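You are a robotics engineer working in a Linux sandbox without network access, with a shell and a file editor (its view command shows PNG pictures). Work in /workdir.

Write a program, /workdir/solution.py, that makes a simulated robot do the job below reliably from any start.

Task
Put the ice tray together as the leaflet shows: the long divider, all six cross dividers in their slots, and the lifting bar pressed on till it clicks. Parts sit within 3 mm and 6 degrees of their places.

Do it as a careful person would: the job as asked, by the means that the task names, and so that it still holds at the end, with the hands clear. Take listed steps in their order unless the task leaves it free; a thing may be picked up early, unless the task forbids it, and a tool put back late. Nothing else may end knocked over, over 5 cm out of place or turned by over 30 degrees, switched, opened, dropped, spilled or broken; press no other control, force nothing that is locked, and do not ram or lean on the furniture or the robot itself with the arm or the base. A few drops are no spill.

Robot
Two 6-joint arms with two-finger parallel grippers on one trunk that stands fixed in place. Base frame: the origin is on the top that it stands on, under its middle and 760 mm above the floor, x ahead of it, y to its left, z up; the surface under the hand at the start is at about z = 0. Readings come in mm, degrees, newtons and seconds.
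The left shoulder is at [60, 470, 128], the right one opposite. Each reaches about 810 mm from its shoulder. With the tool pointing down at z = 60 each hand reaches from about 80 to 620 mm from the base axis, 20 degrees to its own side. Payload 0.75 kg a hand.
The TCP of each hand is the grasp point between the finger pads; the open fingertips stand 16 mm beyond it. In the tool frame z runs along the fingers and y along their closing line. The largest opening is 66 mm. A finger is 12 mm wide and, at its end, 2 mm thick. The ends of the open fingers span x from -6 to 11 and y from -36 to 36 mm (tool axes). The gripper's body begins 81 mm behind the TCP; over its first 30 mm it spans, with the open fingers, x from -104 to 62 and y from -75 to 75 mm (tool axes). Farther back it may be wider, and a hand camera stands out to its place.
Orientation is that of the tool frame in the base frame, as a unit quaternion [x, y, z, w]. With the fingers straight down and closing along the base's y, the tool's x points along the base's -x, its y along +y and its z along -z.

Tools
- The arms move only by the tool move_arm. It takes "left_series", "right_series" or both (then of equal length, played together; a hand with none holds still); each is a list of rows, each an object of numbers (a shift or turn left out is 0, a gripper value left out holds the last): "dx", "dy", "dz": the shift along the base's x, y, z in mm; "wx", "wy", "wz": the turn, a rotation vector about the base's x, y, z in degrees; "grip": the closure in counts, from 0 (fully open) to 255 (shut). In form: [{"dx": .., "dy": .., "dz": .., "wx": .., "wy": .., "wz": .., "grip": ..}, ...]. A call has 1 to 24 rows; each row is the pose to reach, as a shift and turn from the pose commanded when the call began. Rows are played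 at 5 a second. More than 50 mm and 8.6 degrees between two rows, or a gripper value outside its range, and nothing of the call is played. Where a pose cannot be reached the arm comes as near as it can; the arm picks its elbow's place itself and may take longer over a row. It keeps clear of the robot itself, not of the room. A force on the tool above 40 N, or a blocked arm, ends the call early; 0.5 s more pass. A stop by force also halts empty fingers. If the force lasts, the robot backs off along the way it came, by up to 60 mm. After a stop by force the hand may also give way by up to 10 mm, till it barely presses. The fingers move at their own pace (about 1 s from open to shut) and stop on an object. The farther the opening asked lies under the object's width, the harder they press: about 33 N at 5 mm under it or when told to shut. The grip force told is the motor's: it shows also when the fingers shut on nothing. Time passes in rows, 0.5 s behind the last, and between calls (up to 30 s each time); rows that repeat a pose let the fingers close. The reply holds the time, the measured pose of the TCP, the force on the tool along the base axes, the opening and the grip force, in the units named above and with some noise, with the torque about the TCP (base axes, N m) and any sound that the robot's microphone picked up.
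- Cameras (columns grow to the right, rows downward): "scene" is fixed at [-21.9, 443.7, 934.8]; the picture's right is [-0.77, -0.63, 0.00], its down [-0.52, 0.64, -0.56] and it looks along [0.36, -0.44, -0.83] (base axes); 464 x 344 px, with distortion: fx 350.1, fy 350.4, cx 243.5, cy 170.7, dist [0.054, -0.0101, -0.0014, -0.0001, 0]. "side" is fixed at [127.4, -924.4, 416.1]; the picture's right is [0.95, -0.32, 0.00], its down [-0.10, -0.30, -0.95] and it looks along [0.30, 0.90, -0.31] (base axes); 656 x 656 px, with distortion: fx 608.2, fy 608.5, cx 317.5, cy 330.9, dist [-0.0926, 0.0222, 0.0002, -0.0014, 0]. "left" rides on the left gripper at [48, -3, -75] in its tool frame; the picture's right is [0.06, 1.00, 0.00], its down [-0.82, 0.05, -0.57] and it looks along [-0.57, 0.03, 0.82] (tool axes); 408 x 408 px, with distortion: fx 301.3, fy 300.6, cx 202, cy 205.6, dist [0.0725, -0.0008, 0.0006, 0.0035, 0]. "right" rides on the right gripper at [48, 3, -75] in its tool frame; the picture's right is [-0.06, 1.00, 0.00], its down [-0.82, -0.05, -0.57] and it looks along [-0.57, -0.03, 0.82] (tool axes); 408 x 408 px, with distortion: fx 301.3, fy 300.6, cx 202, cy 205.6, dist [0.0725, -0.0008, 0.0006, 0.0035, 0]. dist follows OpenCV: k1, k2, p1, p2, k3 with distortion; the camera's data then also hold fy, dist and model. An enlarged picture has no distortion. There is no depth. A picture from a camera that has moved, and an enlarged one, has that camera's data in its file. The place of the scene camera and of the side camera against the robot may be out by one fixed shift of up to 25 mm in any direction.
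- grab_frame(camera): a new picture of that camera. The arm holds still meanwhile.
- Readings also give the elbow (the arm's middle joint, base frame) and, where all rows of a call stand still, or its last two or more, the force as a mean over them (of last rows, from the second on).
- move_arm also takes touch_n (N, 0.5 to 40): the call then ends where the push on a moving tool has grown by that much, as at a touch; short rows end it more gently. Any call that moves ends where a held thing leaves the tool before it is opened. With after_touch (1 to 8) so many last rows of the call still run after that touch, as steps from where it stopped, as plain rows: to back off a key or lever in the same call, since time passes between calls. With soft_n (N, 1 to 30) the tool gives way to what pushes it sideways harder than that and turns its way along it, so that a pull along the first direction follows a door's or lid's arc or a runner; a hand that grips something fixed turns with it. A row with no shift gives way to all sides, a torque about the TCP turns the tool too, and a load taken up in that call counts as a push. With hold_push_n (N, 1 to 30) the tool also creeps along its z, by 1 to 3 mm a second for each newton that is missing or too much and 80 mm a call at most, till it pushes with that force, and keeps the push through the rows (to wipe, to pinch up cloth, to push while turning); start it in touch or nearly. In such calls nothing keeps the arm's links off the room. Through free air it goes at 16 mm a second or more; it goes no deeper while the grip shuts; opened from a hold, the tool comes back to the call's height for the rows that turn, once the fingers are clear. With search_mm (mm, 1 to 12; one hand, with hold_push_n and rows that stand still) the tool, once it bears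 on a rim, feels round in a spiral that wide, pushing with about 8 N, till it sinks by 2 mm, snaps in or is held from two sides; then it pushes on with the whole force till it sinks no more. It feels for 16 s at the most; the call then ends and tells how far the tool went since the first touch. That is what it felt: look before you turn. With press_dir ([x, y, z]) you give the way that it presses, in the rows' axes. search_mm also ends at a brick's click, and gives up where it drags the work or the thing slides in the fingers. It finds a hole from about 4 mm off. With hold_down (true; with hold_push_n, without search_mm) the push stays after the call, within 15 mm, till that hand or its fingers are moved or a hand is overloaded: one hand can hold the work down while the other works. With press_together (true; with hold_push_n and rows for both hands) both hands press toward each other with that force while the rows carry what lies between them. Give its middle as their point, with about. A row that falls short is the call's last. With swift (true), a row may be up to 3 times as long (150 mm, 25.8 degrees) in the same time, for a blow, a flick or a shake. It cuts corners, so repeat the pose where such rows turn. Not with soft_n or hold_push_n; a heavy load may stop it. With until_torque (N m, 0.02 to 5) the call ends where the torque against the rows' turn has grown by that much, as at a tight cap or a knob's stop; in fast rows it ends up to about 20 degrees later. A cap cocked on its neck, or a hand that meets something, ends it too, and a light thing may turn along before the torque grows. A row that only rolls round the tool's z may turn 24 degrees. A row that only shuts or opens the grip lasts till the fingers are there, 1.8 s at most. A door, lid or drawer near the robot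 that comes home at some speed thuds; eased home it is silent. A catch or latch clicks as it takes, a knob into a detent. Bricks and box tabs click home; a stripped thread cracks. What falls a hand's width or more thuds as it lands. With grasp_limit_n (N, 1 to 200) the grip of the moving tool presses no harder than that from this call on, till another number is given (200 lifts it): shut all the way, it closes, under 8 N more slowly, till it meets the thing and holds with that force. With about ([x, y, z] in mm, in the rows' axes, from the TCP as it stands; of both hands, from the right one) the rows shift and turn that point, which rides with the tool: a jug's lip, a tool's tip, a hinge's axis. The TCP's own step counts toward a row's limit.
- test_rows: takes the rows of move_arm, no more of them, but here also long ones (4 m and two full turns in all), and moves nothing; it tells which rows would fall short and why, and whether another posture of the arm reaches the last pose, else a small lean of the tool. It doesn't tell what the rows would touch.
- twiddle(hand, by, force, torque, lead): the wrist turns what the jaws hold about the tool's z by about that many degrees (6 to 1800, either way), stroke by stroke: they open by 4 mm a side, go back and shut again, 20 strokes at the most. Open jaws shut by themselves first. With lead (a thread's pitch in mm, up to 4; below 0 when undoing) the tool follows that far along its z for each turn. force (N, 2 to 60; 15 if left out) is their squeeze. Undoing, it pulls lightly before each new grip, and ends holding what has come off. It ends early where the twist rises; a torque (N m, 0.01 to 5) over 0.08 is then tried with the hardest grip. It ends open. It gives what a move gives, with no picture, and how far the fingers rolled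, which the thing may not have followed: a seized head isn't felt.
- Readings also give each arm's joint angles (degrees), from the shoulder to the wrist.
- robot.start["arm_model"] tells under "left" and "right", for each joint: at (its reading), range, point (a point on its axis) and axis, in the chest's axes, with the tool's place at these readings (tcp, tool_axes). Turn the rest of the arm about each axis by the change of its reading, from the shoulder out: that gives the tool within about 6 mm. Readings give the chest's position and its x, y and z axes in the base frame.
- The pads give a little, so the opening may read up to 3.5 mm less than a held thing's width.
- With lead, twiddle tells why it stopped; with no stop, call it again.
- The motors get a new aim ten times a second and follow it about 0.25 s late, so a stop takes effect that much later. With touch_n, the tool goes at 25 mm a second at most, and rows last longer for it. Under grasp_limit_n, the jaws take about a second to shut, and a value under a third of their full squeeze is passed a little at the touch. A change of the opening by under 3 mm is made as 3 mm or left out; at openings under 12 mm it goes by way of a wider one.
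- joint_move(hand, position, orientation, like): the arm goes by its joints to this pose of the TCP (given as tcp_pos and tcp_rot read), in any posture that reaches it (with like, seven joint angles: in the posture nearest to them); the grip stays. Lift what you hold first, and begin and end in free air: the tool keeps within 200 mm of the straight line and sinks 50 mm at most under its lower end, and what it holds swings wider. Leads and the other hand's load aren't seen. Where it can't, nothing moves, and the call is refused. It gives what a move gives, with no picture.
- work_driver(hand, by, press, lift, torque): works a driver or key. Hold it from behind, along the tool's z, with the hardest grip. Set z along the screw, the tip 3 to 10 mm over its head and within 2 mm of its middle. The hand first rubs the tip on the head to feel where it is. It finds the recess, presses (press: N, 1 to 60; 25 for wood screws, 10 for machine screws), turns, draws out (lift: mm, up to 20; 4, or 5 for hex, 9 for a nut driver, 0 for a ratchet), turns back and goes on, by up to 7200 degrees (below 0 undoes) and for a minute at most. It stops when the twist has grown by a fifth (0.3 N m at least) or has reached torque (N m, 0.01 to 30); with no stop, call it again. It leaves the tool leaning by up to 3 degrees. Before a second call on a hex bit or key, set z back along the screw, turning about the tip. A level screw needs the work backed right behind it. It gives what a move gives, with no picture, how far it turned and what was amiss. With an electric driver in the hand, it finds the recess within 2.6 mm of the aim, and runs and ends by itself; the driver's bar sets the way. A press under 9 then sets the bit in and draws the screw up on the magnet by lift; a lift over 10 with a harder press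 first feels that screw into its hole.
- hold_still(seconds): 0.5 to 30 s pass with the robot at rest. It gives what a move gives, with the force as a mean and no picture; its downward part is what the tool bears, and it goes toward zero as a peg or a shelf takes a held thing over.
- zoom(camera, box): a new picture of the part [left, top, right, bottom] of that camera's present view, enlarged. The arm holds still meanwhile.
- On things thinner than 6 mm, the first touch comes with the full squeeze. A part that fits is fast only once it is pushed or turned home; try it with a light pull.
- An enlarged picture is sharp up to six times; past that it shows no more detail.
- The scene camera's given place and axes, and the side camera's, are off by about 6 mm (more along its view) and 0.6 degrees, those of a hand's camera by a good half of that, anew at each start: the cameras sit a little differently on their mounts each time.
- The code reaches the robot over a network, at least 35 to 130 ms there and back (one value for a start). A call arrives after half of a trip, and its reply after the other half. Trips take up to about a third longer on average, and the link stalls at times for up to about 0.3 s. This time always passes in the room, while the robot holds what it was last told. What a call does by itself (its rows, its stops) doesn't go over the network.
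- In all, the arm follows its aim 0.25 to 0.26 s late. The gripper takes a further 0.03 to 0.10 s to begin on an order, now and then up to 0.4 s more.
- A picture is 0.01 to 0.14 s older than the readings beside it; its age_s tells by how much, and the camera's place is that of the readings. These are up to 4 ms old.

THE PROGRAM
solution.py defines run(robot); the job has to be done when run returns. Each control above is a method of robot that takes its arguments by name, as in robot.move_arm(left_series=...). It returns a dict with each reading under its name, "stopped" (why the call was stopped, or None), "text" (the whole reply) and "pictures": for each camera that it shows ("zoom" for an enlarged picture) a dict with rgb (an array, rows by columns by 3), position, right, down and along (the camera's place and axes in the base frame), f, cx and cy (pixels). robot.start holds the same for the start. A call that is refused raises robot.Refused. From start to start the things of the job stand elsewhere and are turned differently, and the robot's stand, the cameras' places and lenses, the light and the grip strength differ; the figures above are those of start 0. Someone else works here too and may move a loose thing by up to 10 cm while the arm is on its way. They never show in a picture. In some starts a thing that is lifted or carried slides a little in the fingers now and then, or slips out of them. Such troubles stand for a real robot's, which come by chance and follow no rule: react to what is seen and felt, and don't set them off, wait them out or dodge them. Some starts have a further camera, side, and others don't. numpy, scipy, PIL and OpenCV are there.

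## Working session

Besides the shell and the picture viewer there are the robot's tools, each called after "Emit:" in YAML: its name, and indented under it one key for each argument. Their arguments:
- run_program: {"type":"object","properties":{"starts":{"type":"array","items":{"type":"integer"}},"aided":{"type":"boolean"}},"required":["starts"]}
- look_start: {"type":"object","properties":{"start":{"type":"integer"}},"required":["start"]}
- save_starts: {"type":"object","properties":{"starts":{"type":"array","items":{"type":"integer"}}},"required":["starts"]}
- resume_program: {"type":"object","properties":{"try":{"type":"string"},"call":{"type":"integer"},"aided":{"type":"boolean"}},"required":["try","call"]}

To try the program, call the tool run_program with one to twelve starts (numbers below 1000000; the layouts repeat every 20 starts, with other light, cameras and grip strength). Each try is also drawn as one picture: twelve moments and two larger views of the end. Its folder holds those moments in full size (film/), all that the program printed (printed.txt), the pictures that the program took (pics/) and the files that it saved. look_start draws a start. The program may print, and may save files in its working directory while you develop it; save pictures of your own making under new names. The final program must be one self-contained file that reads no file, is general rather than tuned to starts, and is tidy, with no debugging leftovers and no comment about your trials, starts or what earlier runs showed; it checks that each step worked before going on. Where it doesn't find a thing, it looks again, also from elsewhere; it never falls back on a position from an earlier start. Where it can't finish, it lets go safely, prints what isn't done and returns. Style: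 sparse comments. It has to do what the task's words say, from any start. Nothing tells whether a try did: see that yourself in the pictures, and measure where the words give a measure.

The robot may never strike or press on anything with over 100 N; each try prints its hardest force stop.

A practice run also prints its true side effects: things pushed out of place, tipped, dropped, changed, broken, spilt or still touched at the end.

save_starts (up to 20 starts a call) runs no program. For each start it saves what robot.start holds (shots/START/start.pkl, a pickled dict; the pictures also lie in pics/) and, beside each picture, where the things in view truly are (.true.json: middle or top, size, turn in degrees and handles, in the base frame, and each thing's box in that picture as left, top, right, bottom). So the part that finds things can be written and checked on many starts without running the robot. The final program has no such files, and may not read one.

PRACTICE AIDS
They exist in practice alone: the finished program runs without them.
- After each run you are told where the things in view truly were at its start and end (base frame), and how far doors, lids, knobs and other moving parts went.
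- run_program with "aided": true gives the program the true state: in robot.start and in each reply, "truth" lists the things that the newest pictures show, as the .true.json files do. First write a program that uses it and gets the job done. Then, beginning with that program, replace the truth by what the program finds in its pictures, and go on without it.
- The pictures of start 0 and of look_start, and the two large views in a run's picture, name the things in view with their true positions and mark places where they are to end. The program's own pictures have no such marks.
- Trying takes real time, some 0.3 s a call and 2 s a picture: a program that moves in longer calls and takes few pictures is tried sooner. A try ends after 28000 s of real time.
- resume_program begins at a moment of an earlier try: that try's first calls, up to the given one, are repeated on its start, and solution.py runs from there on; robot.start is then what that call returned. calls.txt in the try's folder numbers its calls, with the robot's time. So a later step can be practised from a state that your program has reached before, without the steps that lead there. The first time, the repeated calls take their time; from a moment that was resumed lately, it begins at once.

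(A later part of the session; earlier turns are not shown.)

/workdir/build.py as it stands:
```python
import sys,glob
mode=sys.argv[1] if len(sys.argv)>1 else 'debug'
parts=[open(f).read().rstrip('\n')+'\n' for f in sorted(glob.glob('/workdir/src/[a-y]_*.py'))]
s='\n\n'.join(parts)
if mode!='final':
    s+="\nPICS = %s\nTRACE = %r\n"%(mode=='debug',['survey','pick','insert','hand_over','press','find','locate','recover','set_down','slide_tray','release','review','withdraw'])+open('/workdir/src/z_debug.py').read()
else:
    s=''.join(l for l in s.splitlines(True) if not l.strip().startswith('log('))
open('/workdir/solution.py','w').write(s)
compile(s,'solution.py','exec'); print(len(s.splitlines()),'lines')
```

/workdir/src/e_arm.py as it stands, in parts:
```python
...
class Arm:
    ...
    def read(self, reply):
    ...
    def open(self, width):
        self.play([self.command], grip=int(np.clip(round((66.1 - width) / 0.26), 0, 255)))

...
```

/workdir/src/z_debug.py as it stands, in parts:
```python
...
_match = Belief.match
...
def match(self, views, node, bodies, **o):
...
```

```bash
cd /workdir; cat src/c_vision.py src/z_debug.py; cat m.py
```

```text
# ---------------------------------------------------------------- pictures

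class Node:
    """A frame that rides on its parent and may carry a shape."""
    depth_error = 0.002  # the share of its distance by which one picture may misjudge it

    def __init__(self, T=np.eye(4), parent=None, shape=None, name=""):
        self.T, self.parent, self.shape, self.name = np.array(T), parent, shape, name

    def world(self):
        return self.T if self.parent is None else self.parent.world() @ self.T

    def rides_on(self, node):
        return self is node or (self.parent is not None and self.parent.rides_on(node))

    def attach(self, parent):
        T = self.world()
        self.parent, self.T = parent, T if parent is None else inv(parent.world()) @ T

    def motion(self, frame):
        """How a nudge moves this node, as a twist of the given frame."""
        return adjoint(inv(frame) @ self.world())

    def nudge(self, step):
        self.T = self.T @ twist(step)


def ramp(x, a, b):
    return np.clip((x - a) / (b - a), 0, 1)


def sample(image, uv):
    """Bilinear look-up at an array of pixel positions with shape (n, m, 2)."""
    uv = uv.astype(np.float32)
    return cv2.remap(image, uv[..., 0], uv[..., 1], cv2.INTER_LINEAR, borderMode=cv2.BORDER_REPLICATE)


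def camera_pose(picture):
    u, _, vt = np.linalg.svd(np.array([picture[k] for k in ("right", "down", "along")], float).T)
    return pose(picture["position"], u @ vt)


class View:
    """An undistorted picture with its colour classes and edge maps."""
    BINS = 12

    def __init__(self, picture, camera):
        self.camera, self.rgb = camera, np.asarray(picture["rgb"])
        self.f, self.centre = picture["f"], np.array([picture["cx"], picture["cy"]]) - 0.5
        self.size = np.array(self.rgb.shape[1::-1])
        image = self.rgb.astype(np.float32)
        self.log = np.log(cv2.GaussianBlur(image, (0, 0), 0.7) + 15)
        r, g, b = cv2.split(np.log(cv2.GaussianBlur(image, (0, 0), 1.0) + 8))
        warm, cool = r - g, b - g
        blue = ramp(cool, -0.08, -0.01) * ramp(cool - warm, -0.04, 0.06)
        hue = (np.exp(warm) - 1) / np.maximum(np.exp(warm) - np.exp(cool), 1e-3)
        red = ramp(warm, 0.25, 0.4) * ramp(hue, 0.64, 0.76)
        wood = ramp(warm, 0.05, 0.14) * ramp(-cool, 0.1, 0.2) * (1 - red)
        lit = ramp(np.maximum(np.maximum(r, g), b), 3.7, 4.1)
        self.green = ramp(-warm, 0.0, 0.08) * (1 - blue)
        pale = (1 - self.green) * (1 - blue) * (1 - red) * (1 - 0.8 * ramp(warm - cool, 0.5, 0.7)) * lit
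        self.colours = [pale, blue, red, wood, np.ones_like(lit)]
        self.near = [cv2.dilate(c, np.ones((5, 5), np.uint8)) for c in self.colours]
        self.near[RED] *= cv2.dilate(1 - red, np.ones((5, 5), np.uint8))
        self._distances = {}

    def eye(self):
        return self.camera.world()[:3, 3]

    def project(self, points):
        P = apply(inv(self.camera.world()), points)
        return P[..., :2] / np.maximum(P[..., 2:], 1.0) * self.f + self.centre, P[..., 2]

    def shows(self, uv, depth, margin=3):
        return np.all((uv >= margin) & (uv < self.size - 1 - margin), axis=-1) & (depth > 15)

    def distances(self, colour):
        """Per direction, the distance to the nearest edge that borders on this colour."""
        if colour not in self._distances:
            smooth = cv2.GaussianBlur(self.log, (0, 0), 0.7)
            gx, gy = cv2.Sobel(smooth, -1, 1, 0) / 8, cv2.Sobel(smooth, -1, 0, 1) / 8
            xx, xy, yy = (gx * gx).sum(2), (gx * gy).sum(2), (gy * gy).sum(2)
            angle, size = 0.5 * np.arctan2(2 * xy, xx - yy), np.sqrt(xx + yy)
            grid = np.dstack(np.meshgrid(np.arange(self.size[0]), np.arange(self.size[1])))
            step = np.dstack([np.cos(angle), np.sin(angle)])
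            ridge = (size >= sample(size, grid + step)) & (size >= sample(size, grid - step))
            ridge &= (size > max(0.03, 3 * np.median(size))) & (self.near[colour] > 0.4)
            maps = []
            for k in range(self.BINS):
                own = ridge & (np.abs(wrap(angle - k * np.pi / self.BINS, np.pi)) < 0.27)
                maps.append(np.minimum(cv2.distanceTransform((~own).astype(np.uint8), cv2.DIST_L2, 3), 99))
            self._distances[colour] = np.array(maps)
        return self._distances[colour]

    def rectangles(self, colour, patch, area, masks, count=3):
        """The likeliest level patches (length, width, height) of this colour within area, as poses on the table."""
        pitch, (x0, x1, y0, y1), (*size, height) = 4.0, area, patch
        xs, ys = (np.arange(a - 160, b + 160, pitch) for a, b in ((x0, x1), (y0, y1)))
        points = np.dstack(np.meshgrid(xs, ys, [height], indexing="ij"))
        uv, depth = self.project(points)
        seen = self.shows(uv, depth)
        seen[seen] = ~hidden(self.eye(), 1.3 * points[seen] - 0.3 * self.eye(), masks)
        plan = (sample(self.colours[colour], uv) * 2 - 1) * seen
        reach = int(np.hypot(*size) / 2 / pitch) + 5
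        grid = np.dstack(np.mgrid[-reach:reach + 1, -reach:reach + 1]) * pitch
        yaws, scores = np.arange(0, 180, 5), []
        for yaw in yaws:
            out = (np.abs(grid @ rot(Z * yaw)[:2, :2]) - np.array(size) / 2).max(2)
            inside, ring = out < 0, (out > 2) & (out < 16)
            kernel = inside / inside.sum() - 0.8 * ring / ring.sum()
            scores.append(cv2.filter2D(plan.astype(np.float32), -1, kernel, borderType=cv2.BORDER_CONSTANT))
        scores = np.array(scores) * ((xs >= x0) & (xs <= x1))[:, None] * ((ys >= y0) & (ys <= y1))
        found = []
        for _ in range(count):
            k, i, j = np.unravel_index(scores.argmax(), scores.shape)
            if scores[k, i, j] < 0.3:
                break
            found.append(flat(xs[i], ys[j], yaws[k]))
            near = np.hypot(*np.meshgrid(xs - xs[i], ys - ys[j], indexing="ij")) < 25
            scores[(np.abs(wrap(yaws - yaws[k], 180)) < 25)[:, None, None] & near] = 0
        return found


def clearance(points, bodies):
    """About how far these points keep from the solids of the bodies and from the table."""
    gaps = [points[:, 2].min()]
    for body in bodies:
        planes = body.shape.solids
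        gaps.append((planes[..., :3] @ apply(inv(body.world()), points).T + planes[..., 3:]).max(1).min())
    return min(gaps)


def hidden(eye, points, bodies):
    """Which points lie behind a solid of these bodies."""
    result = np.zeros(len(points), bool)
    for body in bodies if len(points) else ():
        back, planes = inv(body.world()), body.shape.solids
        c, P = apply(back, eye).astype(np.float32), apply(back, points).astype(np.float32)
        start = planes[..., :3] @ c + planes[..., 3] + 0.08
        rate = ((P - c) @ planes[..., :3].reshape(-1, 3).T).reshape(len(P), -1, 6)
        t = -start / np.where(np.abs(rate) < 1e-6, np.float32(1e-6), rate)
        enter = np.maximum(np.where(rate < 0, t, 0).max(2), 0)
        leave = np.minimum(np.where(rate >= 0, t, 1).min(2), 1)
        result |= (enter < leave).any(1)
    return result


class Sight:
    """The edge and face points of one body that one view should show."""

    def __init__(self, view, body, scene, count=300):
        self.view, self.body = view, body
        shape, T, eye = body.shape, body.world(), view.eye()
        edges = shape.edges[shape.owner]
        tangent = unit(edges[:, 3:6] - edges[:, :3])
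        P = edges[:, :3] + (edges[:, 3:6] - edges[:, :3]) * shape.along[:, None]
        side = unit(np.cross(tangent, P - apply(inv(T), eye))) * np.sign(edges[:, 6:7])
        P += side * np.abs(edges[:, 6:7])
        uv, depth = view.project(apply(T, P))
        step = norm(view.project(apply(T, P + 0.1 * tangent))[0] - uv, axis=1) * 10
        keep = np.flatnonzero(view.shows(uv, depth) & ((side * edges[:, 7:10]).sum(1) >= edges[:, 10])
                              & (step * shape.span > 0.7) & (step * depth > 0.25 * view.f))
        keep = keep[::max(1, len(keep) // (3 * count))]
        keep = keep[~hidden(eye, apply(T, P[keep]), scene)]
        if len(keep) > count:
            keep = keep[np.linspace(0, len(keep) - 1, count).astype(int)]
        self.P, self.tangent, self.colour = P[keep], tangent[keep], edges[keep, 11].astype(int)
        facing = (unit(apply(inv(T), eye) - shape.skin[:, :3]) * shape.skin[:, 4:]).sum(1) > 0.25
        skin = shape.skin[facing & view.shows(*view.project(apply(T, shape.skin[:, :3])))]
        self.skin = skin[~hidden(eye, apply(T, skin[:, :3]), scene)]

    def pixels(self):
        T = self.body.world()
        uv = self.view.project(apply(T, self.P))[0]
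        d = unit(self.view.project(apply(T, self.P + 0.1 * self.tangent))[0] - uv)
        return uv, np.c_[-d[:, 1], d[:, 0]]

    def jacobian(self, node, P):
        """Pixel shift of body points per mm and degree of the node's own axes."""
        C, T, W = self.view.camera.world(), node.world(), apply(self.body.world(), P)
        Q = apply(inv(C), W)
        D = np.zeros((len(W), 2, 3))
        D[:, 0, 0] = D[:, 1, 1] = 1
        D[:, :, 2] = -Q[:, :2] / Q[:, 2:]
        D = D * (self.view.f / Q[:, 2])[:, None, None] @ C[:3, :3].T
        return np.dstack([D @ T[:3, :3], RAD * np.cross((W - T[:3, 3])[:, None], D) @ T[:3, :3]])

    def peaks(self, reach):
        """Offsets and weights of the picture's edges along each point's normal."""
        uv, normal = self.pixels()
        offsets = np.arange(-reach - 1, reach + 1.1, 0.5)
        line = uv[:, None] + offsets[None, :, None] * normal[:, None]
        side = np.c_[normal[:, 1], -normal[:, 0]][:, None] * 1.2
        profile = sum(sample(self.view.log, line + k * side) for k in (-1, 0, 1)) / 3
        size = norm(profile[:, 2:] - profile[:, :-2], axis=2)
        a, b, c = size[:, :-2], size[:, 1:-1], size[:, 2:]
        at = offsets[2:-2] + 0.25 * (a - c) / np.minimum(a - 2 * b + c, -1e-9)
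        weight = np.where((b >= a) & (b > c) & (b > 0.02), b * b / (b * b + 0.06 ** 2), 0)
        line = line[:, 2:-2]
        for colour in np.unique(self.colour):
            own = self.colour == colour
            least = 0.05 if colour == RED else 0.25
            weight[own] *= least + (1 - least) * sample(self.view.near[colour], line[own])
        return np.clip(at, -reach - 1, reach + 1), weight * self.view.shows(line, np.array(99), 1)

    def borne_out(self):
        """For each expected edge point, how well the picture has an edge there."""
        at, weight = self.peaks(2)
        return (ramp(weight, 0.1, 0.4) * ramp(-np.abs(at), -1.6, -0.7)).max(1)

    def filled(self):
        """For each expected face point, how well the picture has its colour there."""
        uv = self.view.project(apply(self.body.world(), self.skin[:, :3]))[0]
        return sample(self.view.colours[int(self.skin[0, 3])], uv[None])[0] if len(uv) else np.zeros(0)


class Fit:
    """Moves a node till the edges of the bodies on it lie on those of the pictures."""

    def __init__(self, views, node, bodies, scene, spread):
        self.views, self.node, self.bodies, self.scene = views, node, bodies, scene
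        self.prior, self.spread, self.firmness = node.T.copy(), spread, np.linalg.inv(spread)
        self.information, self.pull = np.zeros((6, 6)), np.zeros(6)

    def sights(self, count):
        found = [Sight(view, body, self.scene, count) for view in self.views for body in self.bodies]
        return [s for s in found if len(s.P) >= 4]

    def offset(self):
        return untwist(inv(self.prior) @ self.node.T)

    def search(self, seed, rounds=8, draws=1000):
        """Narrows a cloud of guesses down on the best match, from far off."""
        random, spread = np.random.default_rng(seed), self.spread
        for turn in range(rounds):
            if turn % 3 == 0:
                sights = self.sights(max(50, 240 // len(self.bodies)))
            if not sights:
                break
            steps = random.standard_normal((draws, 6)) @ np.linalg.cholesky(spread).T
            steps[0] = 0
            score, total, widest = np.zeros(draws), 0, 0
            for s in sights:
                uv, normal = s.pixels()
                moves = self.moves(s, s.P, steps)
                width = np.clip(0.4 * np.median((moves[:100] * normal).sum(2).std(0)), 1.2, 12)
                ij = np.clip(uv + moves + 0.5, 0, s.view.size - 1).astype(int)
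                bins = np.round(np.arctan2(normal[:, 1], normal[:, 0]) / np.pi * View.BINS).astype(int) % View.BINS
                for colour in np.unique(s.colour):
                    own = s.colour == colour
                    d = s.view.distances(colour)[bins[own], ij[:, own, 1], ij[:, own, 0]]
                    score += (1 / (1 + (d / width) ** 2)).sum(1)
                if len(s.skin) > 3:
                    P = s.skin[::1 + len(s.skin) // 60, :3]
                    at = s.view.project(apply(s.body.world(), P))[0] + self.moves(s, P, steps)
                    score += sample(s.view.colours[int(s.skin[0, 3])], at).mean(1) * 0.5 * len(uv)
                total, widest = total + len(uv), max(widest, width)
            away = self.offset() + steps
            score = score / total - 0.004 * (away @ self.firmness * away).sum(1)
            best = steps[np.argsort(-score)[:draws // 25]]
            weights = np.linspace(1, 0.1, len(best)) ** 2
            spread = 1.3 * np.cov(best.T, aweights=weights) + 0.08 * spread
            self.node.nudge(np.average(best, 0, weights))
            if widest < 1.3 and turn:
                break

    def moves(self, sight, P, steps):
        return (steps @ sight.jacobian(self.node, P).reshape(-1, 6).T).reshape(len(steps), -1, 2)

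    def refine(self, widths=(3, 2, 2, 1.3, 1, 0.8, 0.7, 0.7)):
        """Pulls the edges home; returns how well the picture bears the bodies out, and how much of them it shows."""
        for turn, width in enumerate(widths):
            if turn % 4 == 0:
                sights = self.sights(max(120, 400 // len(self.bodies)))
            H, g = np.zeros((6, 6)), np.zeros(6)
            # neighbouring points share their errors, so many count for less than their number
            share = min(0.5, 70 / max(1, sum(len(s.P) for s in sights)))
            for s in sights:
                at, weight = s.peaks(int(2.5 * width + 1))
                weight = weight * np.exp(-0.5 * (at / width) ** 2)
                total = weight.sum(1)
                residual = (weight * at).sum(1) / np.maximum(total, 1e-9)
                w = total / (total + 0.25) * share / (0.5 * width) ** 2
                J = (s.jacobian(self.node, s.P) * s.pixels()[1][:, :, None]).sum(1)
                H, g = H + J.T @ (J * w[:, None]), g + J.T @ (w * residual)
            step = np.linalg.solve(H + self.firmness, g - self.firmness @ self.offset())
            self.node.nudge(step)
            self.information, self.pull = H, g - H @ step
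        if not sights:
            return 0.0, 0
        edges = np.concatenate([s.borne_out() for s in sights])
        faces = np.concatenate([s.filled() for s in sights])
        return edges.mean() * (0.5 + 0.5 * ramp(faces.mean(), 0.2, 0.7) if len(faces) > 8 else 1), len(edges)




# ---------------------------------------------------------------- DEBUG
import time, pickle, traceback
np.set_printoptions(precision=1, suppress=True, linewidth=200)
_log = open("log.txt", "w")
_state = {"n": 0, "call": 0, "clock": 0, "truth": {}, "job": None}


def log(*a):
    print(f"[{_state['call']:3d} {_state['clock']:5.1f}]", *a, file=_log, flush=True)


def draw(view, bodies, scene):
    im = (255 * (view.rgb[..., ::-1] / 255.) ** 0.7).astype(np.uint8)
    k = 2
    im = cv2.resize(im, None, fx=k, fy=k, interpolation=cv2.INTER_CUBIC)
    for b in bodies:
        s = Sight(view, b, scene, 700)
        if len(s.P) < 1:
            continue
        uv, _ = s.pixels()
        for p, o in zip(uv, s.borne_out() > 0.5):
            cv2.circle(im, tuple(((p + .5) * k - .5).round().astype(int)), 1, (0, 255, 0) if o else (255, 0, 255), -1)
    return im


_match = Belief.match
_dump = []
_vinit = View.__init__


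def vinit(self, *a):
    _vinit(self, *a)
    self.call = _state["zoom"] = _state.get("zoom", -1) + 1


View.__init__ = vinit
for _n in ("tray", "long", "cross", "bar", "rack", "board", "finger", "palm"):
    def _wrap(f, n):
        def g(*a):
            shape = f(*a)
            shape.kind = (n, a)
            return shape
        return g
    globals()[_n + "_shape"] = _wrap(globals()[_n + "_shape"], _n)


def match(self, views, node, bodies, **o):
    t = time.process_time()
    view = views[0]
    q, T, fit = _match(self, views, node, bodies, **o)
    _state["n"] += 1
    scene = self.scene + [b for b in bodies if b not in self.scene]
    _dump.append(dict(n=_state["n"], call=view.call, camera=view.camera.world(), views=[(v.call, v.camera.world()) for v in views], node=node.world(), name=node.name, o=o, q=q,
                      found=node.world() @ inv(node.T) @ T, spread=self.spread(node, view.camera),
                      scene=[(b.shape.kind, b.world(), b.rides_on(node), b in bodies) for b in scene]))
    sig = np.sqrt(np.diag(self.spread(node, view.camera)))
    job = _state["job"]
    cam = "L" if view.camera is job.left.camera else "R" if view.camera is job.right.camera else "F"
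    log(f"m{_state['n']:03d} {cam} {node.name or 'jaws':8.8s} {'W' if 'slack' in o else ''}q={q:.2f} d={untwist(inv(node.T) @ T)} s={sig} t={time.process_time() - t:.1f}")
    if PICS:
        old, node.T = node.T, T
        im = np.hstack([draw(v, bodies, self.scene + [b for b in bodies if b not in self.scene]) for v in views])
        node.T = old
        cv2.putText(im, f"m{_state['n']:03d} {cam} {node.name} {q:.2f}", (5, 25), 0, 0.8, (0, 255, 255), 2)
        cv2.imwrite(f"m{_state['n']:03d}.jpg", im, [cv2.IMWRITE_JPEG_QUALITY, 88])
    return q, T, fit


Belief.match = match


class Spy:
    def __init__(self, robot):
        self._r, self.start, self.Refused = robot, robot.start, robot.Refused

    def __getattr__(self, name):
        f = getattr(self._r, name)

        def call(**k):
            r = f(**k)
            _state["call"] += 1
            _state["clock"] = r.get("clock", _state["clock"])
            for side in ("left", "right"):
                if name != "zoom" and norm(r[side + "_contact_force"]) > 17:
                    log("FORCE", side, np.array(r[side + "_contact_force"]), np.array(r[side + "_tcp_pos"]))
            if r.get("stopped"):
                log("STOPPED", name, r["stopped"])
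            for line in r.get("text", "").split("\n"):
                if any(w in line.lower() for w in ("sound", "click", "thud", "heard")):
                    log("SOUND", line[:200])
            return r
        return call


_init = Job.__init__


def init(self, robot):
    _state["job"] = self
    _init(self, robot)


Job.__init__ = init


def traced(cls, name):
    f = getattr(cls, name)

    def g(self, *a, **k):
        log(">", name, *[getattr(x, "name", None) or getattr(x, "side", "") for x in a])
        return f(self, *a, **k)
    setattr(cls, name, g)


for _n in TRACE:
    if hasattr(Job, _n):
        traced(Job, _n)
_run = run


def run(robot):
    try:
        _run(Spy(robot))
    except Exception:
        log(traceback.format_exc())
        print(traceback.format_exc()[-600:])
    job = _state["job"]
    for n in (job.tray, job.rack, job.board):
        log(n.name, n.world()[:3, 3], round(heading(n.world()[:3, 0]), 1))
    for a in (job.left, job.right):
        log(a.side, "offsets", a.tool.offsets)
    log("cpu", time.process_time())
    pickle.dump(_dump, open("dump.pkl", "wb"))
# m.py run_folder ncols size n1 n2 ...  -> /tmp/m.png
import sys,cv2,numpy as np,glob
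d=glob.glob('/workdir/runs/'+sys.argv[1]+'*')[0] if not sys.argv[1][-1].isdigit() or '_' not in sys.argv[1] else '/workdir/runs/'+sys.argv[1]
n,size=int(sys.argv[2]),int(sys.argv[3]); ims=[]
for a in sys.argv[4:]:
    if a[0]=='p': f=glob.glob(f'{d}/pics/{int(a[1:]):03d}_*.png')[0]
    elif a[0]=='f': f=sorted(glob.glob(f'{d}/film/*.png'))[int(a[1:])]
    else: f=glob.glob(f'{d}/**/m{int(a):03d}.jpg',recursive=True)[0]
    im=cv2.imread(f)
    if a[0]=='p': im=(255*(im/255.)**.7).astype(np.uint8)
    k=size/max(im.shape[:2]); ims.append(cv2.resize(im,None,fx=k,fy=k,interpolation=cv2.INTER_AREA if k<1 else cv2.INTER_CUBIC))
h=max(i.shape[0] for i in ims); w=max(i.shape[1] for i in ims)
W=np.zeros((h*((len(ims)+n-1)//n),w*n,3),np.uint8)
for i,im in enumerate(ims): W[(i//n)*h:(i//n)*h+im.shape[0],(i%n)*w:(i%n)*w+im.shape[1]]=im
cv2.imwrite('/tmp/m.png',W)
```

Emit:
run_program:
  starts: [40,41,59,42]

```text
start 40: the program ran to its end; ended at 1 s after 2 calls; force stops 0; side effects: none; picture: runs/019_start40/film.png
truly, at the start (base frame, mm): ice tray middle [314.0, 22.0, 18.0], turned -86.0 degrees; long divider middle [334.0, -292.0, 31.0], turned -92.0 degrees; cross divider middle [308.0, 405.0, 34.0], turned 0.0 degrees; cross divider middle [308.0, 367.0, 34.0], turned 0.0 degrees; cross divider middle [308.0, 329.0, 34.0], turned 0.0 degrees; cross divider middle [308.0, 291.0, 34.0], turned 0.0 degrees; cross divider middle [308.0, 253.0, 34.0], turned 0.0 degrees; cross divider middle [308.0, 215.0, 34.0], turned 0.0 degrees; lifting bar middle [274.0, -290.0, 34.0], turned -92.0 degrees; drying board middle [304.0, -291.0, 11.0], turned -92.0 degrees; divider rack middle [308.0, 310.0, 11.0], turned -90.0 degrees; crisper box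 middle [475.0, 606.0, 86.0], turned -90.0 degrees; ice tray leaflet middle [647.0, -317.0, 133.0], turned -90.0 degrees; nutcracker lever middle [667.0, 462.0, 200.0], turned to 100.0 degrees (shut 0.0, open 100.0); nutcracker middle [527.0, 462.0, 29.0], turned -90.0 degrees
truly, at the end (base frame, mm): ice tray middle [314.0, 22.0, 18.0], turned -86.0 degrees; long divider middle [334.0, -292.0, 31.0], turned -92.0 degrees; cross divider middle [308.0, 405.0, 34.0], turned 0.0 degrees; cross divider middle [308.0, 367.0, 34.0], turned 0.0 degrees; cross divider middle [308.0, 329.0, 34.0], turned 0.0 degrees; cross divider middle [308.0, 291.0, 34.0], turned 0.0 degrees; cross divider middle [308.0, 253.0, 34.0], turned 0.0 degrees; cross divider middle [308.0, 215.0, 34.0], turned 0.0 degrees; lifting bar middle [274.0, -290.0, 34.0], turned -92.0 degrees; drying board middle [304.0, -291.0, 11.0], turned -92.0 degrees; divider rack middle [308.0, 310.0, 11.0], turned -90.0 degrees; crisper box middle [475.0, 606.0, 86.0], turned -90.0 degrees; ice tray leaflet middle [647.0, -317.0, 133.0], turned -90.0 degrees; nutcracker lever middle [667.0, 462.0, 200.0], turned to 100.0 degrees (shut 0.0, open 100.0); nutcracker middle [527.0, 462.0, 29.0], turned -90.0 degrees
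truly, parts that move: nutcracker lever turns from 0 (shut) to 100 (open) degrees: 100 at the start, 100 to 100 on the way, 100 at the end
^^^^^^^^^^^^^^^^^^^^^^^^^^^^^^^^^^^^^^^^^^^^
  File "solution.py", line 1489, in persist
    return step()
  File "solution.py", line 1519, in prepare
    self.survey()
    ~~~~~~~~~~~^^
  File "solution.py", line 1671, in g
    return f(self, *a, **k)
  File "solution.py", line 1130, in survey
    self.belief.measure(arm.look(), arm.jaws, arm.fingers)
    ~~~~~~~~~~~~~~~~~~~^^^^^^^^^^^^^^^^^^^^^^^^^^^^^^^^^^^
  File "solution.py", line 624, in measure
    best = self.match([view], node, bodies, 0.8 if len(bodies) > 1 else 0.87)
TypeError: match() takes 4 positional arguments but 5 were given

start 41: the program ran to its end; ended at 1 s after 2 calls; force stops 0; side effects: none; picture: runs/019_start41/film.png
truly, at the start (base frame, mm): ice tray middle [270.0, -20.0, 18.0], turned -97.0 degrees; long divider middle [338.0, -310.0, 31.0], turned -90.0 degrees; cross divider middle [308.0, 355.0, 34.0], turned 0.0 degrees; cross divider middle [308.0, 317.0, 34.0], turned 0.0 degrees; cross divider middle [308.0, 279.0, 34.0], turned 0.0 degrees; cross divider middle [308.0, 241.0, 34.0], turned 0.0 degrees; cross divider middle [308.0, 203.0, 34.0], turned 0.0 degrees; cross divider middle [308.0, 165.0, 34.0], turned 0.0 degrees; lifting bar middle [232.0, -356.0, 11.0], turned 90.0 degrees; drying board middle [308.0, -310.0, 11.0], turned -90.0 degrees; divider rack middle [308.0, 260.0, 11.0], turned -90.0 degrees; coffee mill crank middle [650.0, -14.0, 237.0], turned to 0.0 degrees (shut 0.0, open 360.0); ice tray leaflet middle [632.0, -336.0, 133.0], turned -96.0 degrees
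truly, at the end (base frame, mm): ice tray middle [270.0, -20.0, 18.0], turned -97.0 degrees; long divider middle [338.0, -310.0, 31.0], turned -90.0 degrees; cross divider middle [308.0, 355.0, 34.0], turned 0.0 degrees; cross divider middle [308.0, 317.0, 34.0], turned 0.0 degrees; cross divider middle [308.0, 279.0, 34.0], turned 0.0 degrees; cross divider middle [308.0, 241.0, 34.0], turned 0.0 degrees; cross divider middle [308.0, 203.0, 34.0], turned 0.0 degrees; cross divider middle [308.0, 165.0, 34.0], turned 0.0 degrees; lifting bar middle [232.0, -356.0, 11.0], turned 90.0 degrees; drying board middle [308.0, -310.0, 11.0], turned -90.0 degrees; divider rack middle [308.0, 260.0, 11.0], turned -90.0 degrees; coffee mill crank middle [650.0, -14.0, 237.0], turned to 0.0 degrees (shut 0.0, open 360.0); ice tray leaflet middle [632.0, -336.0, 133.0], turned -96.0 degrees
truly, parts that move: coffee mill crank turns from 0 (shut) to 360 (open) degrees: 0 at the start, 0 to 0 on the way, 0 at the end
^^^^^^^^^^^^^^^^^^^^^^^^^^^^^^^^^^^^^^^^^^^^
  File "solution.py", line 1489, in persist
    return step()
  File "solution.py", line 1519, in prepare
    self.survey()
    ~~~~~~~~~~~^^
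  File "solution.py", line 1671, in g
    return f(self, *a, **k)
  File "solution.py", line 1130, in survey
    self.belief.measure(arm.look(), arm.jaws, arm.fingers)
    ~~~~~~~~~~~~~~~~~~~^^^^^^^^^^^^^^^^^^^^^^^^^^^^^^^^^^^
  File "solution.py", line 624, in measure
    best = self.match([view], node, bodies, 0.8 if len(bodies) > 1 else 0.87)
TypeError: match() takes 4 positional arguments but 5 were given

start 59: the program ran to its end; ended at 1 s after 2 calls; force stops 0; side effects: none; picture: runs/019_start59/film.png
truly, at the start (base frame, mm): ice tray middle [291.0, -47.0, 18.0], turned 17.0 degrees; long divider middle [288.0, -310.0, 31.0], turned -90.0 degrees; cross divider middle [236.0, 325.0, 34.0], turned 7.0 degrees; cross divider middle [241.0, 287.0, 34.0], turned 7.0 degrees; cross divider middle [245.0, 249.0, 34.0], turned 7.0 degrees; cross divider middle [250.0, 212.0, 34.0], turned 7.0 degrees; cross divider middle [254.0, 174.0, 34.0], turned 7.0 degrees; cross divider middle [259.0, 136.0, 34.0], turned 7.0 degrees; lifting bar middle [188.0, -371.0, 12.0], turned -90.0 degrees; coffee mill crank middle [600.0, -14.0, 237.0], turned to 0.0 degrees (shut 0.0, open 360.0); divider rack middle [247.0, 230.0, 11.0], turned -83.0 degrees; drying board middle [258.0, -310.0, 11.0], turned -90.0 degrees; nutcracker lever middle [617.0, 412.0, 200.0], turned to 100.0 degrees (shut 0.0, open 100.0); ice tray leaflet middle [583.0, -310.0, 133.0], turned -82.0 degrees; nutcracker middle [477.0, 412.0, 29.0], turned -90.0 degrees; crisper box middle [493.0, 572.0, 86.0], turned -90.0 degrees
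truly, at the end (base frame, mm): ice tray middle [291.0, -47.0, 18.0], turned 17.0 degrees; long divider middle [288.0, -310.0, 31.0], turned -90.0 degrees; cross divider middle [236.0, 325.0, 34.0], turned 7.0 degrees; cross divider middle [241.0, 287.0, 34.0], turned 7.0 degrees; cross divider middle [245.0, 249.0, 34.0], turned 7.0 degrees; cross divider middle [250.0, 212.0, 34.0], turned 7.0 degrees; cross divider middle [254.0, 174.0, 34.0], turned 7.0 degrees; cross divider middle [259.0, 136.0, 34.0], turned 7.0 degrees; lifting bar middle [188.0, -371.0, 12.0], turned -90.0 degrees; coffee mill crank middle [600.0, -14.0, 237.0], turned to 0.0 degrees (shut 0.0, open 360.0); divider rack middle [247.0, 230.0, 11.0], turned -83.0 degrees; drying board middle [258.0, -310.0, 11.0], turned -90.0 degrees; nutcracker lever middle [617.0, 412.0, 200.0], turned to 100.0 degrees (shut 0.0, open 100.0); ice tray leaflet middle [583.0, -310.0, 133.0], turned -82.0 degrees; nutcracker middle [477.0, 412.0, 29.0], turned -90.0 degrees; crisper box middle [493.0, 572.0, 86.0], turned -90.0 degrees
truly, parts that move: coffee mill crank turns from 0 (shut) to 360 (open) degrees: 0 at the start, 0 to 0 on the way, 0 at the end; nutcracker lever turns from 0 (shut) to 100 (open) degrees: 100 at the start, 100 to 100 on the way, 100 at the end
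^^^^^^^^^^^^^^^^^^^^^^^^^^^^^^^^^^^^^^^^^^^^
  File "solution.py", line 1489, in persist
    return step()
  File "solution.py", line 1519, in prepare
    self.survey()
    ~~~~~~~~~~~^^
  File "solution.py", line 1671, in g
    return f(self, *a, **k)
  File "solution.py", line 1130, in survey
    self.belief.measure(arm.look(), arm.jaws, arm.fingers)
    ~~~~~~~~~~~~~~~~~~~^^^^^^^^^^^^^^^^^^^^^^^^^^^^^^^^^^^
  File "solution.py", line 624, in measure
    best = self.match([view], node, bodies, 0.8 if len(bodies) > 1 else 0.87)
TypeError: match() takes 4 positional arguments but 5 were given

start 42: the program ran to its end; ended at 1 s after 2 calls; force stops 0; side effects: none; picture: runs/019_start42/film.png
truly, at the start (base frame, mm): ice tray middle [309.0, -7.0, 18.0], turned -106.0 degrees; long divider middle [338.0, -310.0, 31.0], turned -90.0 degrees; cross divider middle [308.0, 355.0, 34.0], turned 0.0 degrees; cross divider middle [308.0, 317.0, 34.0], turned 0.0 degrees; cross divider middle [308.0, 279.0, 34.0], turned 0.0 degrees; cross divider middle [308.0, 241.0, 34.0], turned 0.0 degrees; cross divider middle [308.0, 203.0, 34.0], turned 0.0 degrees; cross divider middle [308.0, 165.0, 34.0], turned 0.0 degrees; lifting bar middle [226.0, -276.0, 12.0], turned -110.0 degrees; divider rack middle [308.0, 260.0, 11.0], turned -90.0 degrees; coffee mill crank middle [650.0, -14.0, 237.0], turned to 0.0 degrees (shut 0.0, open 360.0); nutcracker middle [527.0, 412.0, 29.0], turned -90.0 degrees; nutcracker lever middle [667.0, 412.0, 200.0], turned to 100.0 degrees (shut 0.0, open 100.0); crisper box middle [475.0, 556.0, 86.0], turned -90.0 degrees; drying board middle [308.0, -310.0, 11.0], turned -90.0 degrees; ice tray leaflet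 middle [644.0, -319.0, 133.0], turned -84.0 degrees
truly, at the end (base frame, mm): ice tray middle [309.0, -7.0, 18.0], turned -106.0 degrees; long divider middle [338.0, -310.0, 31.0], turned -90.0 degrees; cross divider middle [308.0, 355.0, 34.0], turned 0.0 degrees; cross divider middle [308.0, 317.0, 34.0], turned 0.0 degrees; cross divider middle [308.0, 279.0, 34.0], turned 0.0 degrees; cross divider middle [308.0, 241.0, 34.0], turned 0.0 degrees; cross divider middle [308.0, 203.0, 34.0], turned 0.0 degrees; cross divider middle [308.0, 165.0, 34.0], turned 0.0 degrees; lifting bar middle [226.0, -276.0, 12.0], turned -110.0 degrees; divider rack middle [308.0, 260.0, 11.0], turned -90.0 degrees; coffee mill crank middle [650.0, -14.0, 237.0], turned to 0.0 degrees (shut 0.0, open 360.0); nutcracker middle [527.0, 412.0, 29.0], turned -90.0 degrees; nutcracker lever middle [667.0, 412.0, 200.0], turned to 100.0 degrees (shut 0.0, open 100.0); crisper box middle [475.0, 556.0, 86.0], turned -90.0 degrees; drying board middle [308.0, -310.0, 11.0], turned -90.0 degrees; ice tray leaflet middle [644.0, -319.0, 133.0], turned -84.0 degrees
truly, parts that move: coffee mill crank turns from 0 (shut) to 360 (open) degrees: 0 at the start, 0 to 0 on the way, 0 at the end; nutcracker lever turns from 0 (shut) to 100 (open) degrees: 100 at the start, 100 to 100 on the way, 100 at the end
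^^^^^^^^^^^^^^^^^^^^^^^^^^^^^^^^^^^^^^^^^^^^
  File "solution.py", line 1489, in persist
    return step()
  File "solution.py", line 1519, in prepare
    self.survey()
    ~~~~~~~~~~~^^
  File "solution.py", line 1671, in g
    return f(self, *a, **k)
  File "solution.py", line 1130, in survey
    self.belief.measure(arm.look(), arm.jaws, arm.fingers)
    ~~~~~~~~~~~~~~~~~~~^^^^^^^^^^^^^^^^^^^^^^^^^^^^^^^^^^^
  File "solution.py", line 624, in measure
    best = self.match([view], node, bodies, 0.8 if len(bodies) > 1 else 0.87)
TypeError: match() takes 4 positional arguments but 5 were given
```

```bash
cd /workdir; python3 - <<'E'
s=open('src/z_debug.py').read()
s=s.replace("def match(self, views, node, bodies, **o):","def match(self, views, node, bodies, *a, **o):").replace("_match(self, views, node, bodies, **o)","_match(self, views, node, bodies, *a, **o)")
open('src/z_debug.py','w').write(s)
E
python3 build.py nopics
```

```text
1693 lines
```

Emit:
run_program:
  starts: [40,41]

```text
start 40: the program ran to its end; ended at 615 s after 437 calls; force stops 0; side effects: none; picture: runs/020_start40/film.png
truly, at the start (base frame, mm): ice tray middle [314.0, 22.0, 18.0], turned -86.0 degrees; long divider middle [334.0, -292.0, 31.0], turned -92.0 degrees; cross divider middle [308.0, 405.0, 34.0], turned 0.0 degrees; cross divider middle [308.0, 367.0, 34.0], turned 0.0 degrees; cross divider middle [308.0, 329.0, 34.0], turned 0.0 degrees; cross divider middle [308.0, 291.0, 34.0], turned 0.0 degrees; cross divider middle [308.0, 253.0, 34.0], turned 0.0 degrees; cross divider middle [308.0, 215.0, 34.0], turned 0.0 degrees; lifting bar middle [274.0, -290.0, 34.0], turned -92.0 degrees; drying board middle [304.0, -291.0, 11.0], turned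 -92.0 degrees; divider rack middle [308.0, 310.0, 11.0], turned -90.0 degrees; crisper box middle [475.0, 606.0, 86.0], turned -90.0 degrees; ice tray leaflet middle [647.0, -317.0, 133.0], turned -90.0 degrees; nutcracker lever middle [667.0, 462.0, 200.0], turned to 100.0 degrees (shut 0.0, open 100.0); nutcracker middle [527.0, 462.0, 29.0], turned -90.0 degrees
truly, at the end (base frame, mm): ice tray middle [297.0, 18.0, 18.0], turned -86.0 degrees; long divider middle [297.0, 18.0, 25.0], turned -86.0 degrees; cross divider middle [291.0, 103.0, 28.0], turned 4.0 degrees; cross divider middle [293.0, 69.0, 28.0], turned 4.0 degrees; cross divider middle [296.0, 35.0, 28.0], turned 4.0 degrees; cross divider middle [298.0, 1.0, 28.0], turned 4.0 degrees; cross divider middle [301.0, -33.0, 28.0], turned -176.0 degrees; cross divider middle [304.0, -67.0, 28.0], turned -176.0 degrees; lifting bar middle [297.0, 18.0, 50.0], turned -86.0 degrees; drying board middle [302.0, -291.0, 11.0], turned -92.0 degrees; divider rack middle [308.0, 311.0, 11.0], turned -90.0 degrees
truly, parts that move: nutcracker lever turns from 0 (shut) to 100 (open) degrees: 100 at the start, 100 to 100 on the way, 100 at the end; coffee mill crank turns from 0 (shut) to 360 (open) degrees: 0 at the start, 0 to 0 on the way, 0 at the end
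The ice tray is assembled.

start 41: the program ran to its end; ended at 784 s after 492 calls; force stops 0; side effects: none; picture: runs/020_start41/film.png
truly, at the start (base frame, mm): ice tray middle [270.0, -20.0, 18.0], turned -97.0 degrees; long divider middle [338.0, -310.0, 31.0], turned -90.0 degrees; cross divider middle [308.0, 355.0, 34.0], turned 0.0 degrees; cross divider middle [308.0, 317.0, 34.0], turned 0.0 degrees; cross divider middle [308.0, 279.0, 34.0], turned 0.0 degrees; cross divider middle [308.0, 241.0, 34.0], turned 0.0 degrees; cross divider middle [308.0, 203.0, 34.0], turned 0.0 degrees; cross divider middle [308.0, 165.0, 34.0], turned 0.0 degrees; lifting bar middle [232.0, -356.0, 11.0], turned 90.0 degrees; drying board middle [308.0, -310.0, 11.0], turned -90.0 degrees; divider rack middle [308.0, 260.0, 11.0], turned -90.0 degrees; coffee mill crank middle [650.0, -14.0, 237.0], turned to 0.0 degrees (shut 0.0, open 360.0); ice tray leaflet middle [632.0, -336.0, 133.0], turned -96.0 degrees
truly, at the end (base frame, mm): ice tray middle [259.0, -15.0, 18.0], turned -96.0 degrees; long divider middle [259.0, -15.0, 25.0], turned -96.0 degrees; cross divider middle [267.0, 69.0, 28.0], turned 174.0 degrees; cross divider middle [264.0, 36.0, 28.0], turned 174.0 degrees; cross divider middle [260.0, 2.0, 28.0], turned -6.0 degrees; cross divider middle [257.0, -32.0, 28.0], turned -6.0 degrees; cross divider middle [253.0, -66.0, 28.0], turned -6.0 degrees; cross divider middle [250.0, -100.0, 28.0], turned -6.0 degrees; lifting bar middle [259.0, -15.0, 50.0], turned -96.0 degrees; divider rack middle [308.0, 259.0, 11.0], turned -90.0 degrees; drying board middle [307.0, -310.0, 11.0], turned -90.0 degrees
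truly, parts that move: coffee mill crank turns from 0 (shut) to 360 (open) degrees: 0 at the start, 0 to 0 on the way, 0 at the end; nutcracker lever turns from 0 (shut) to 100 (open) degrees: 100 at the start, 100 to 100 on the way, 100 at the end
Trying again: the lifting bar is not where it was.
Trying again: the lifting bar is not where it was.
Trying again: the lifting bar is not where it was.
Trying again: the lifting bar is not where it was.
The ice tray is assembled.
```

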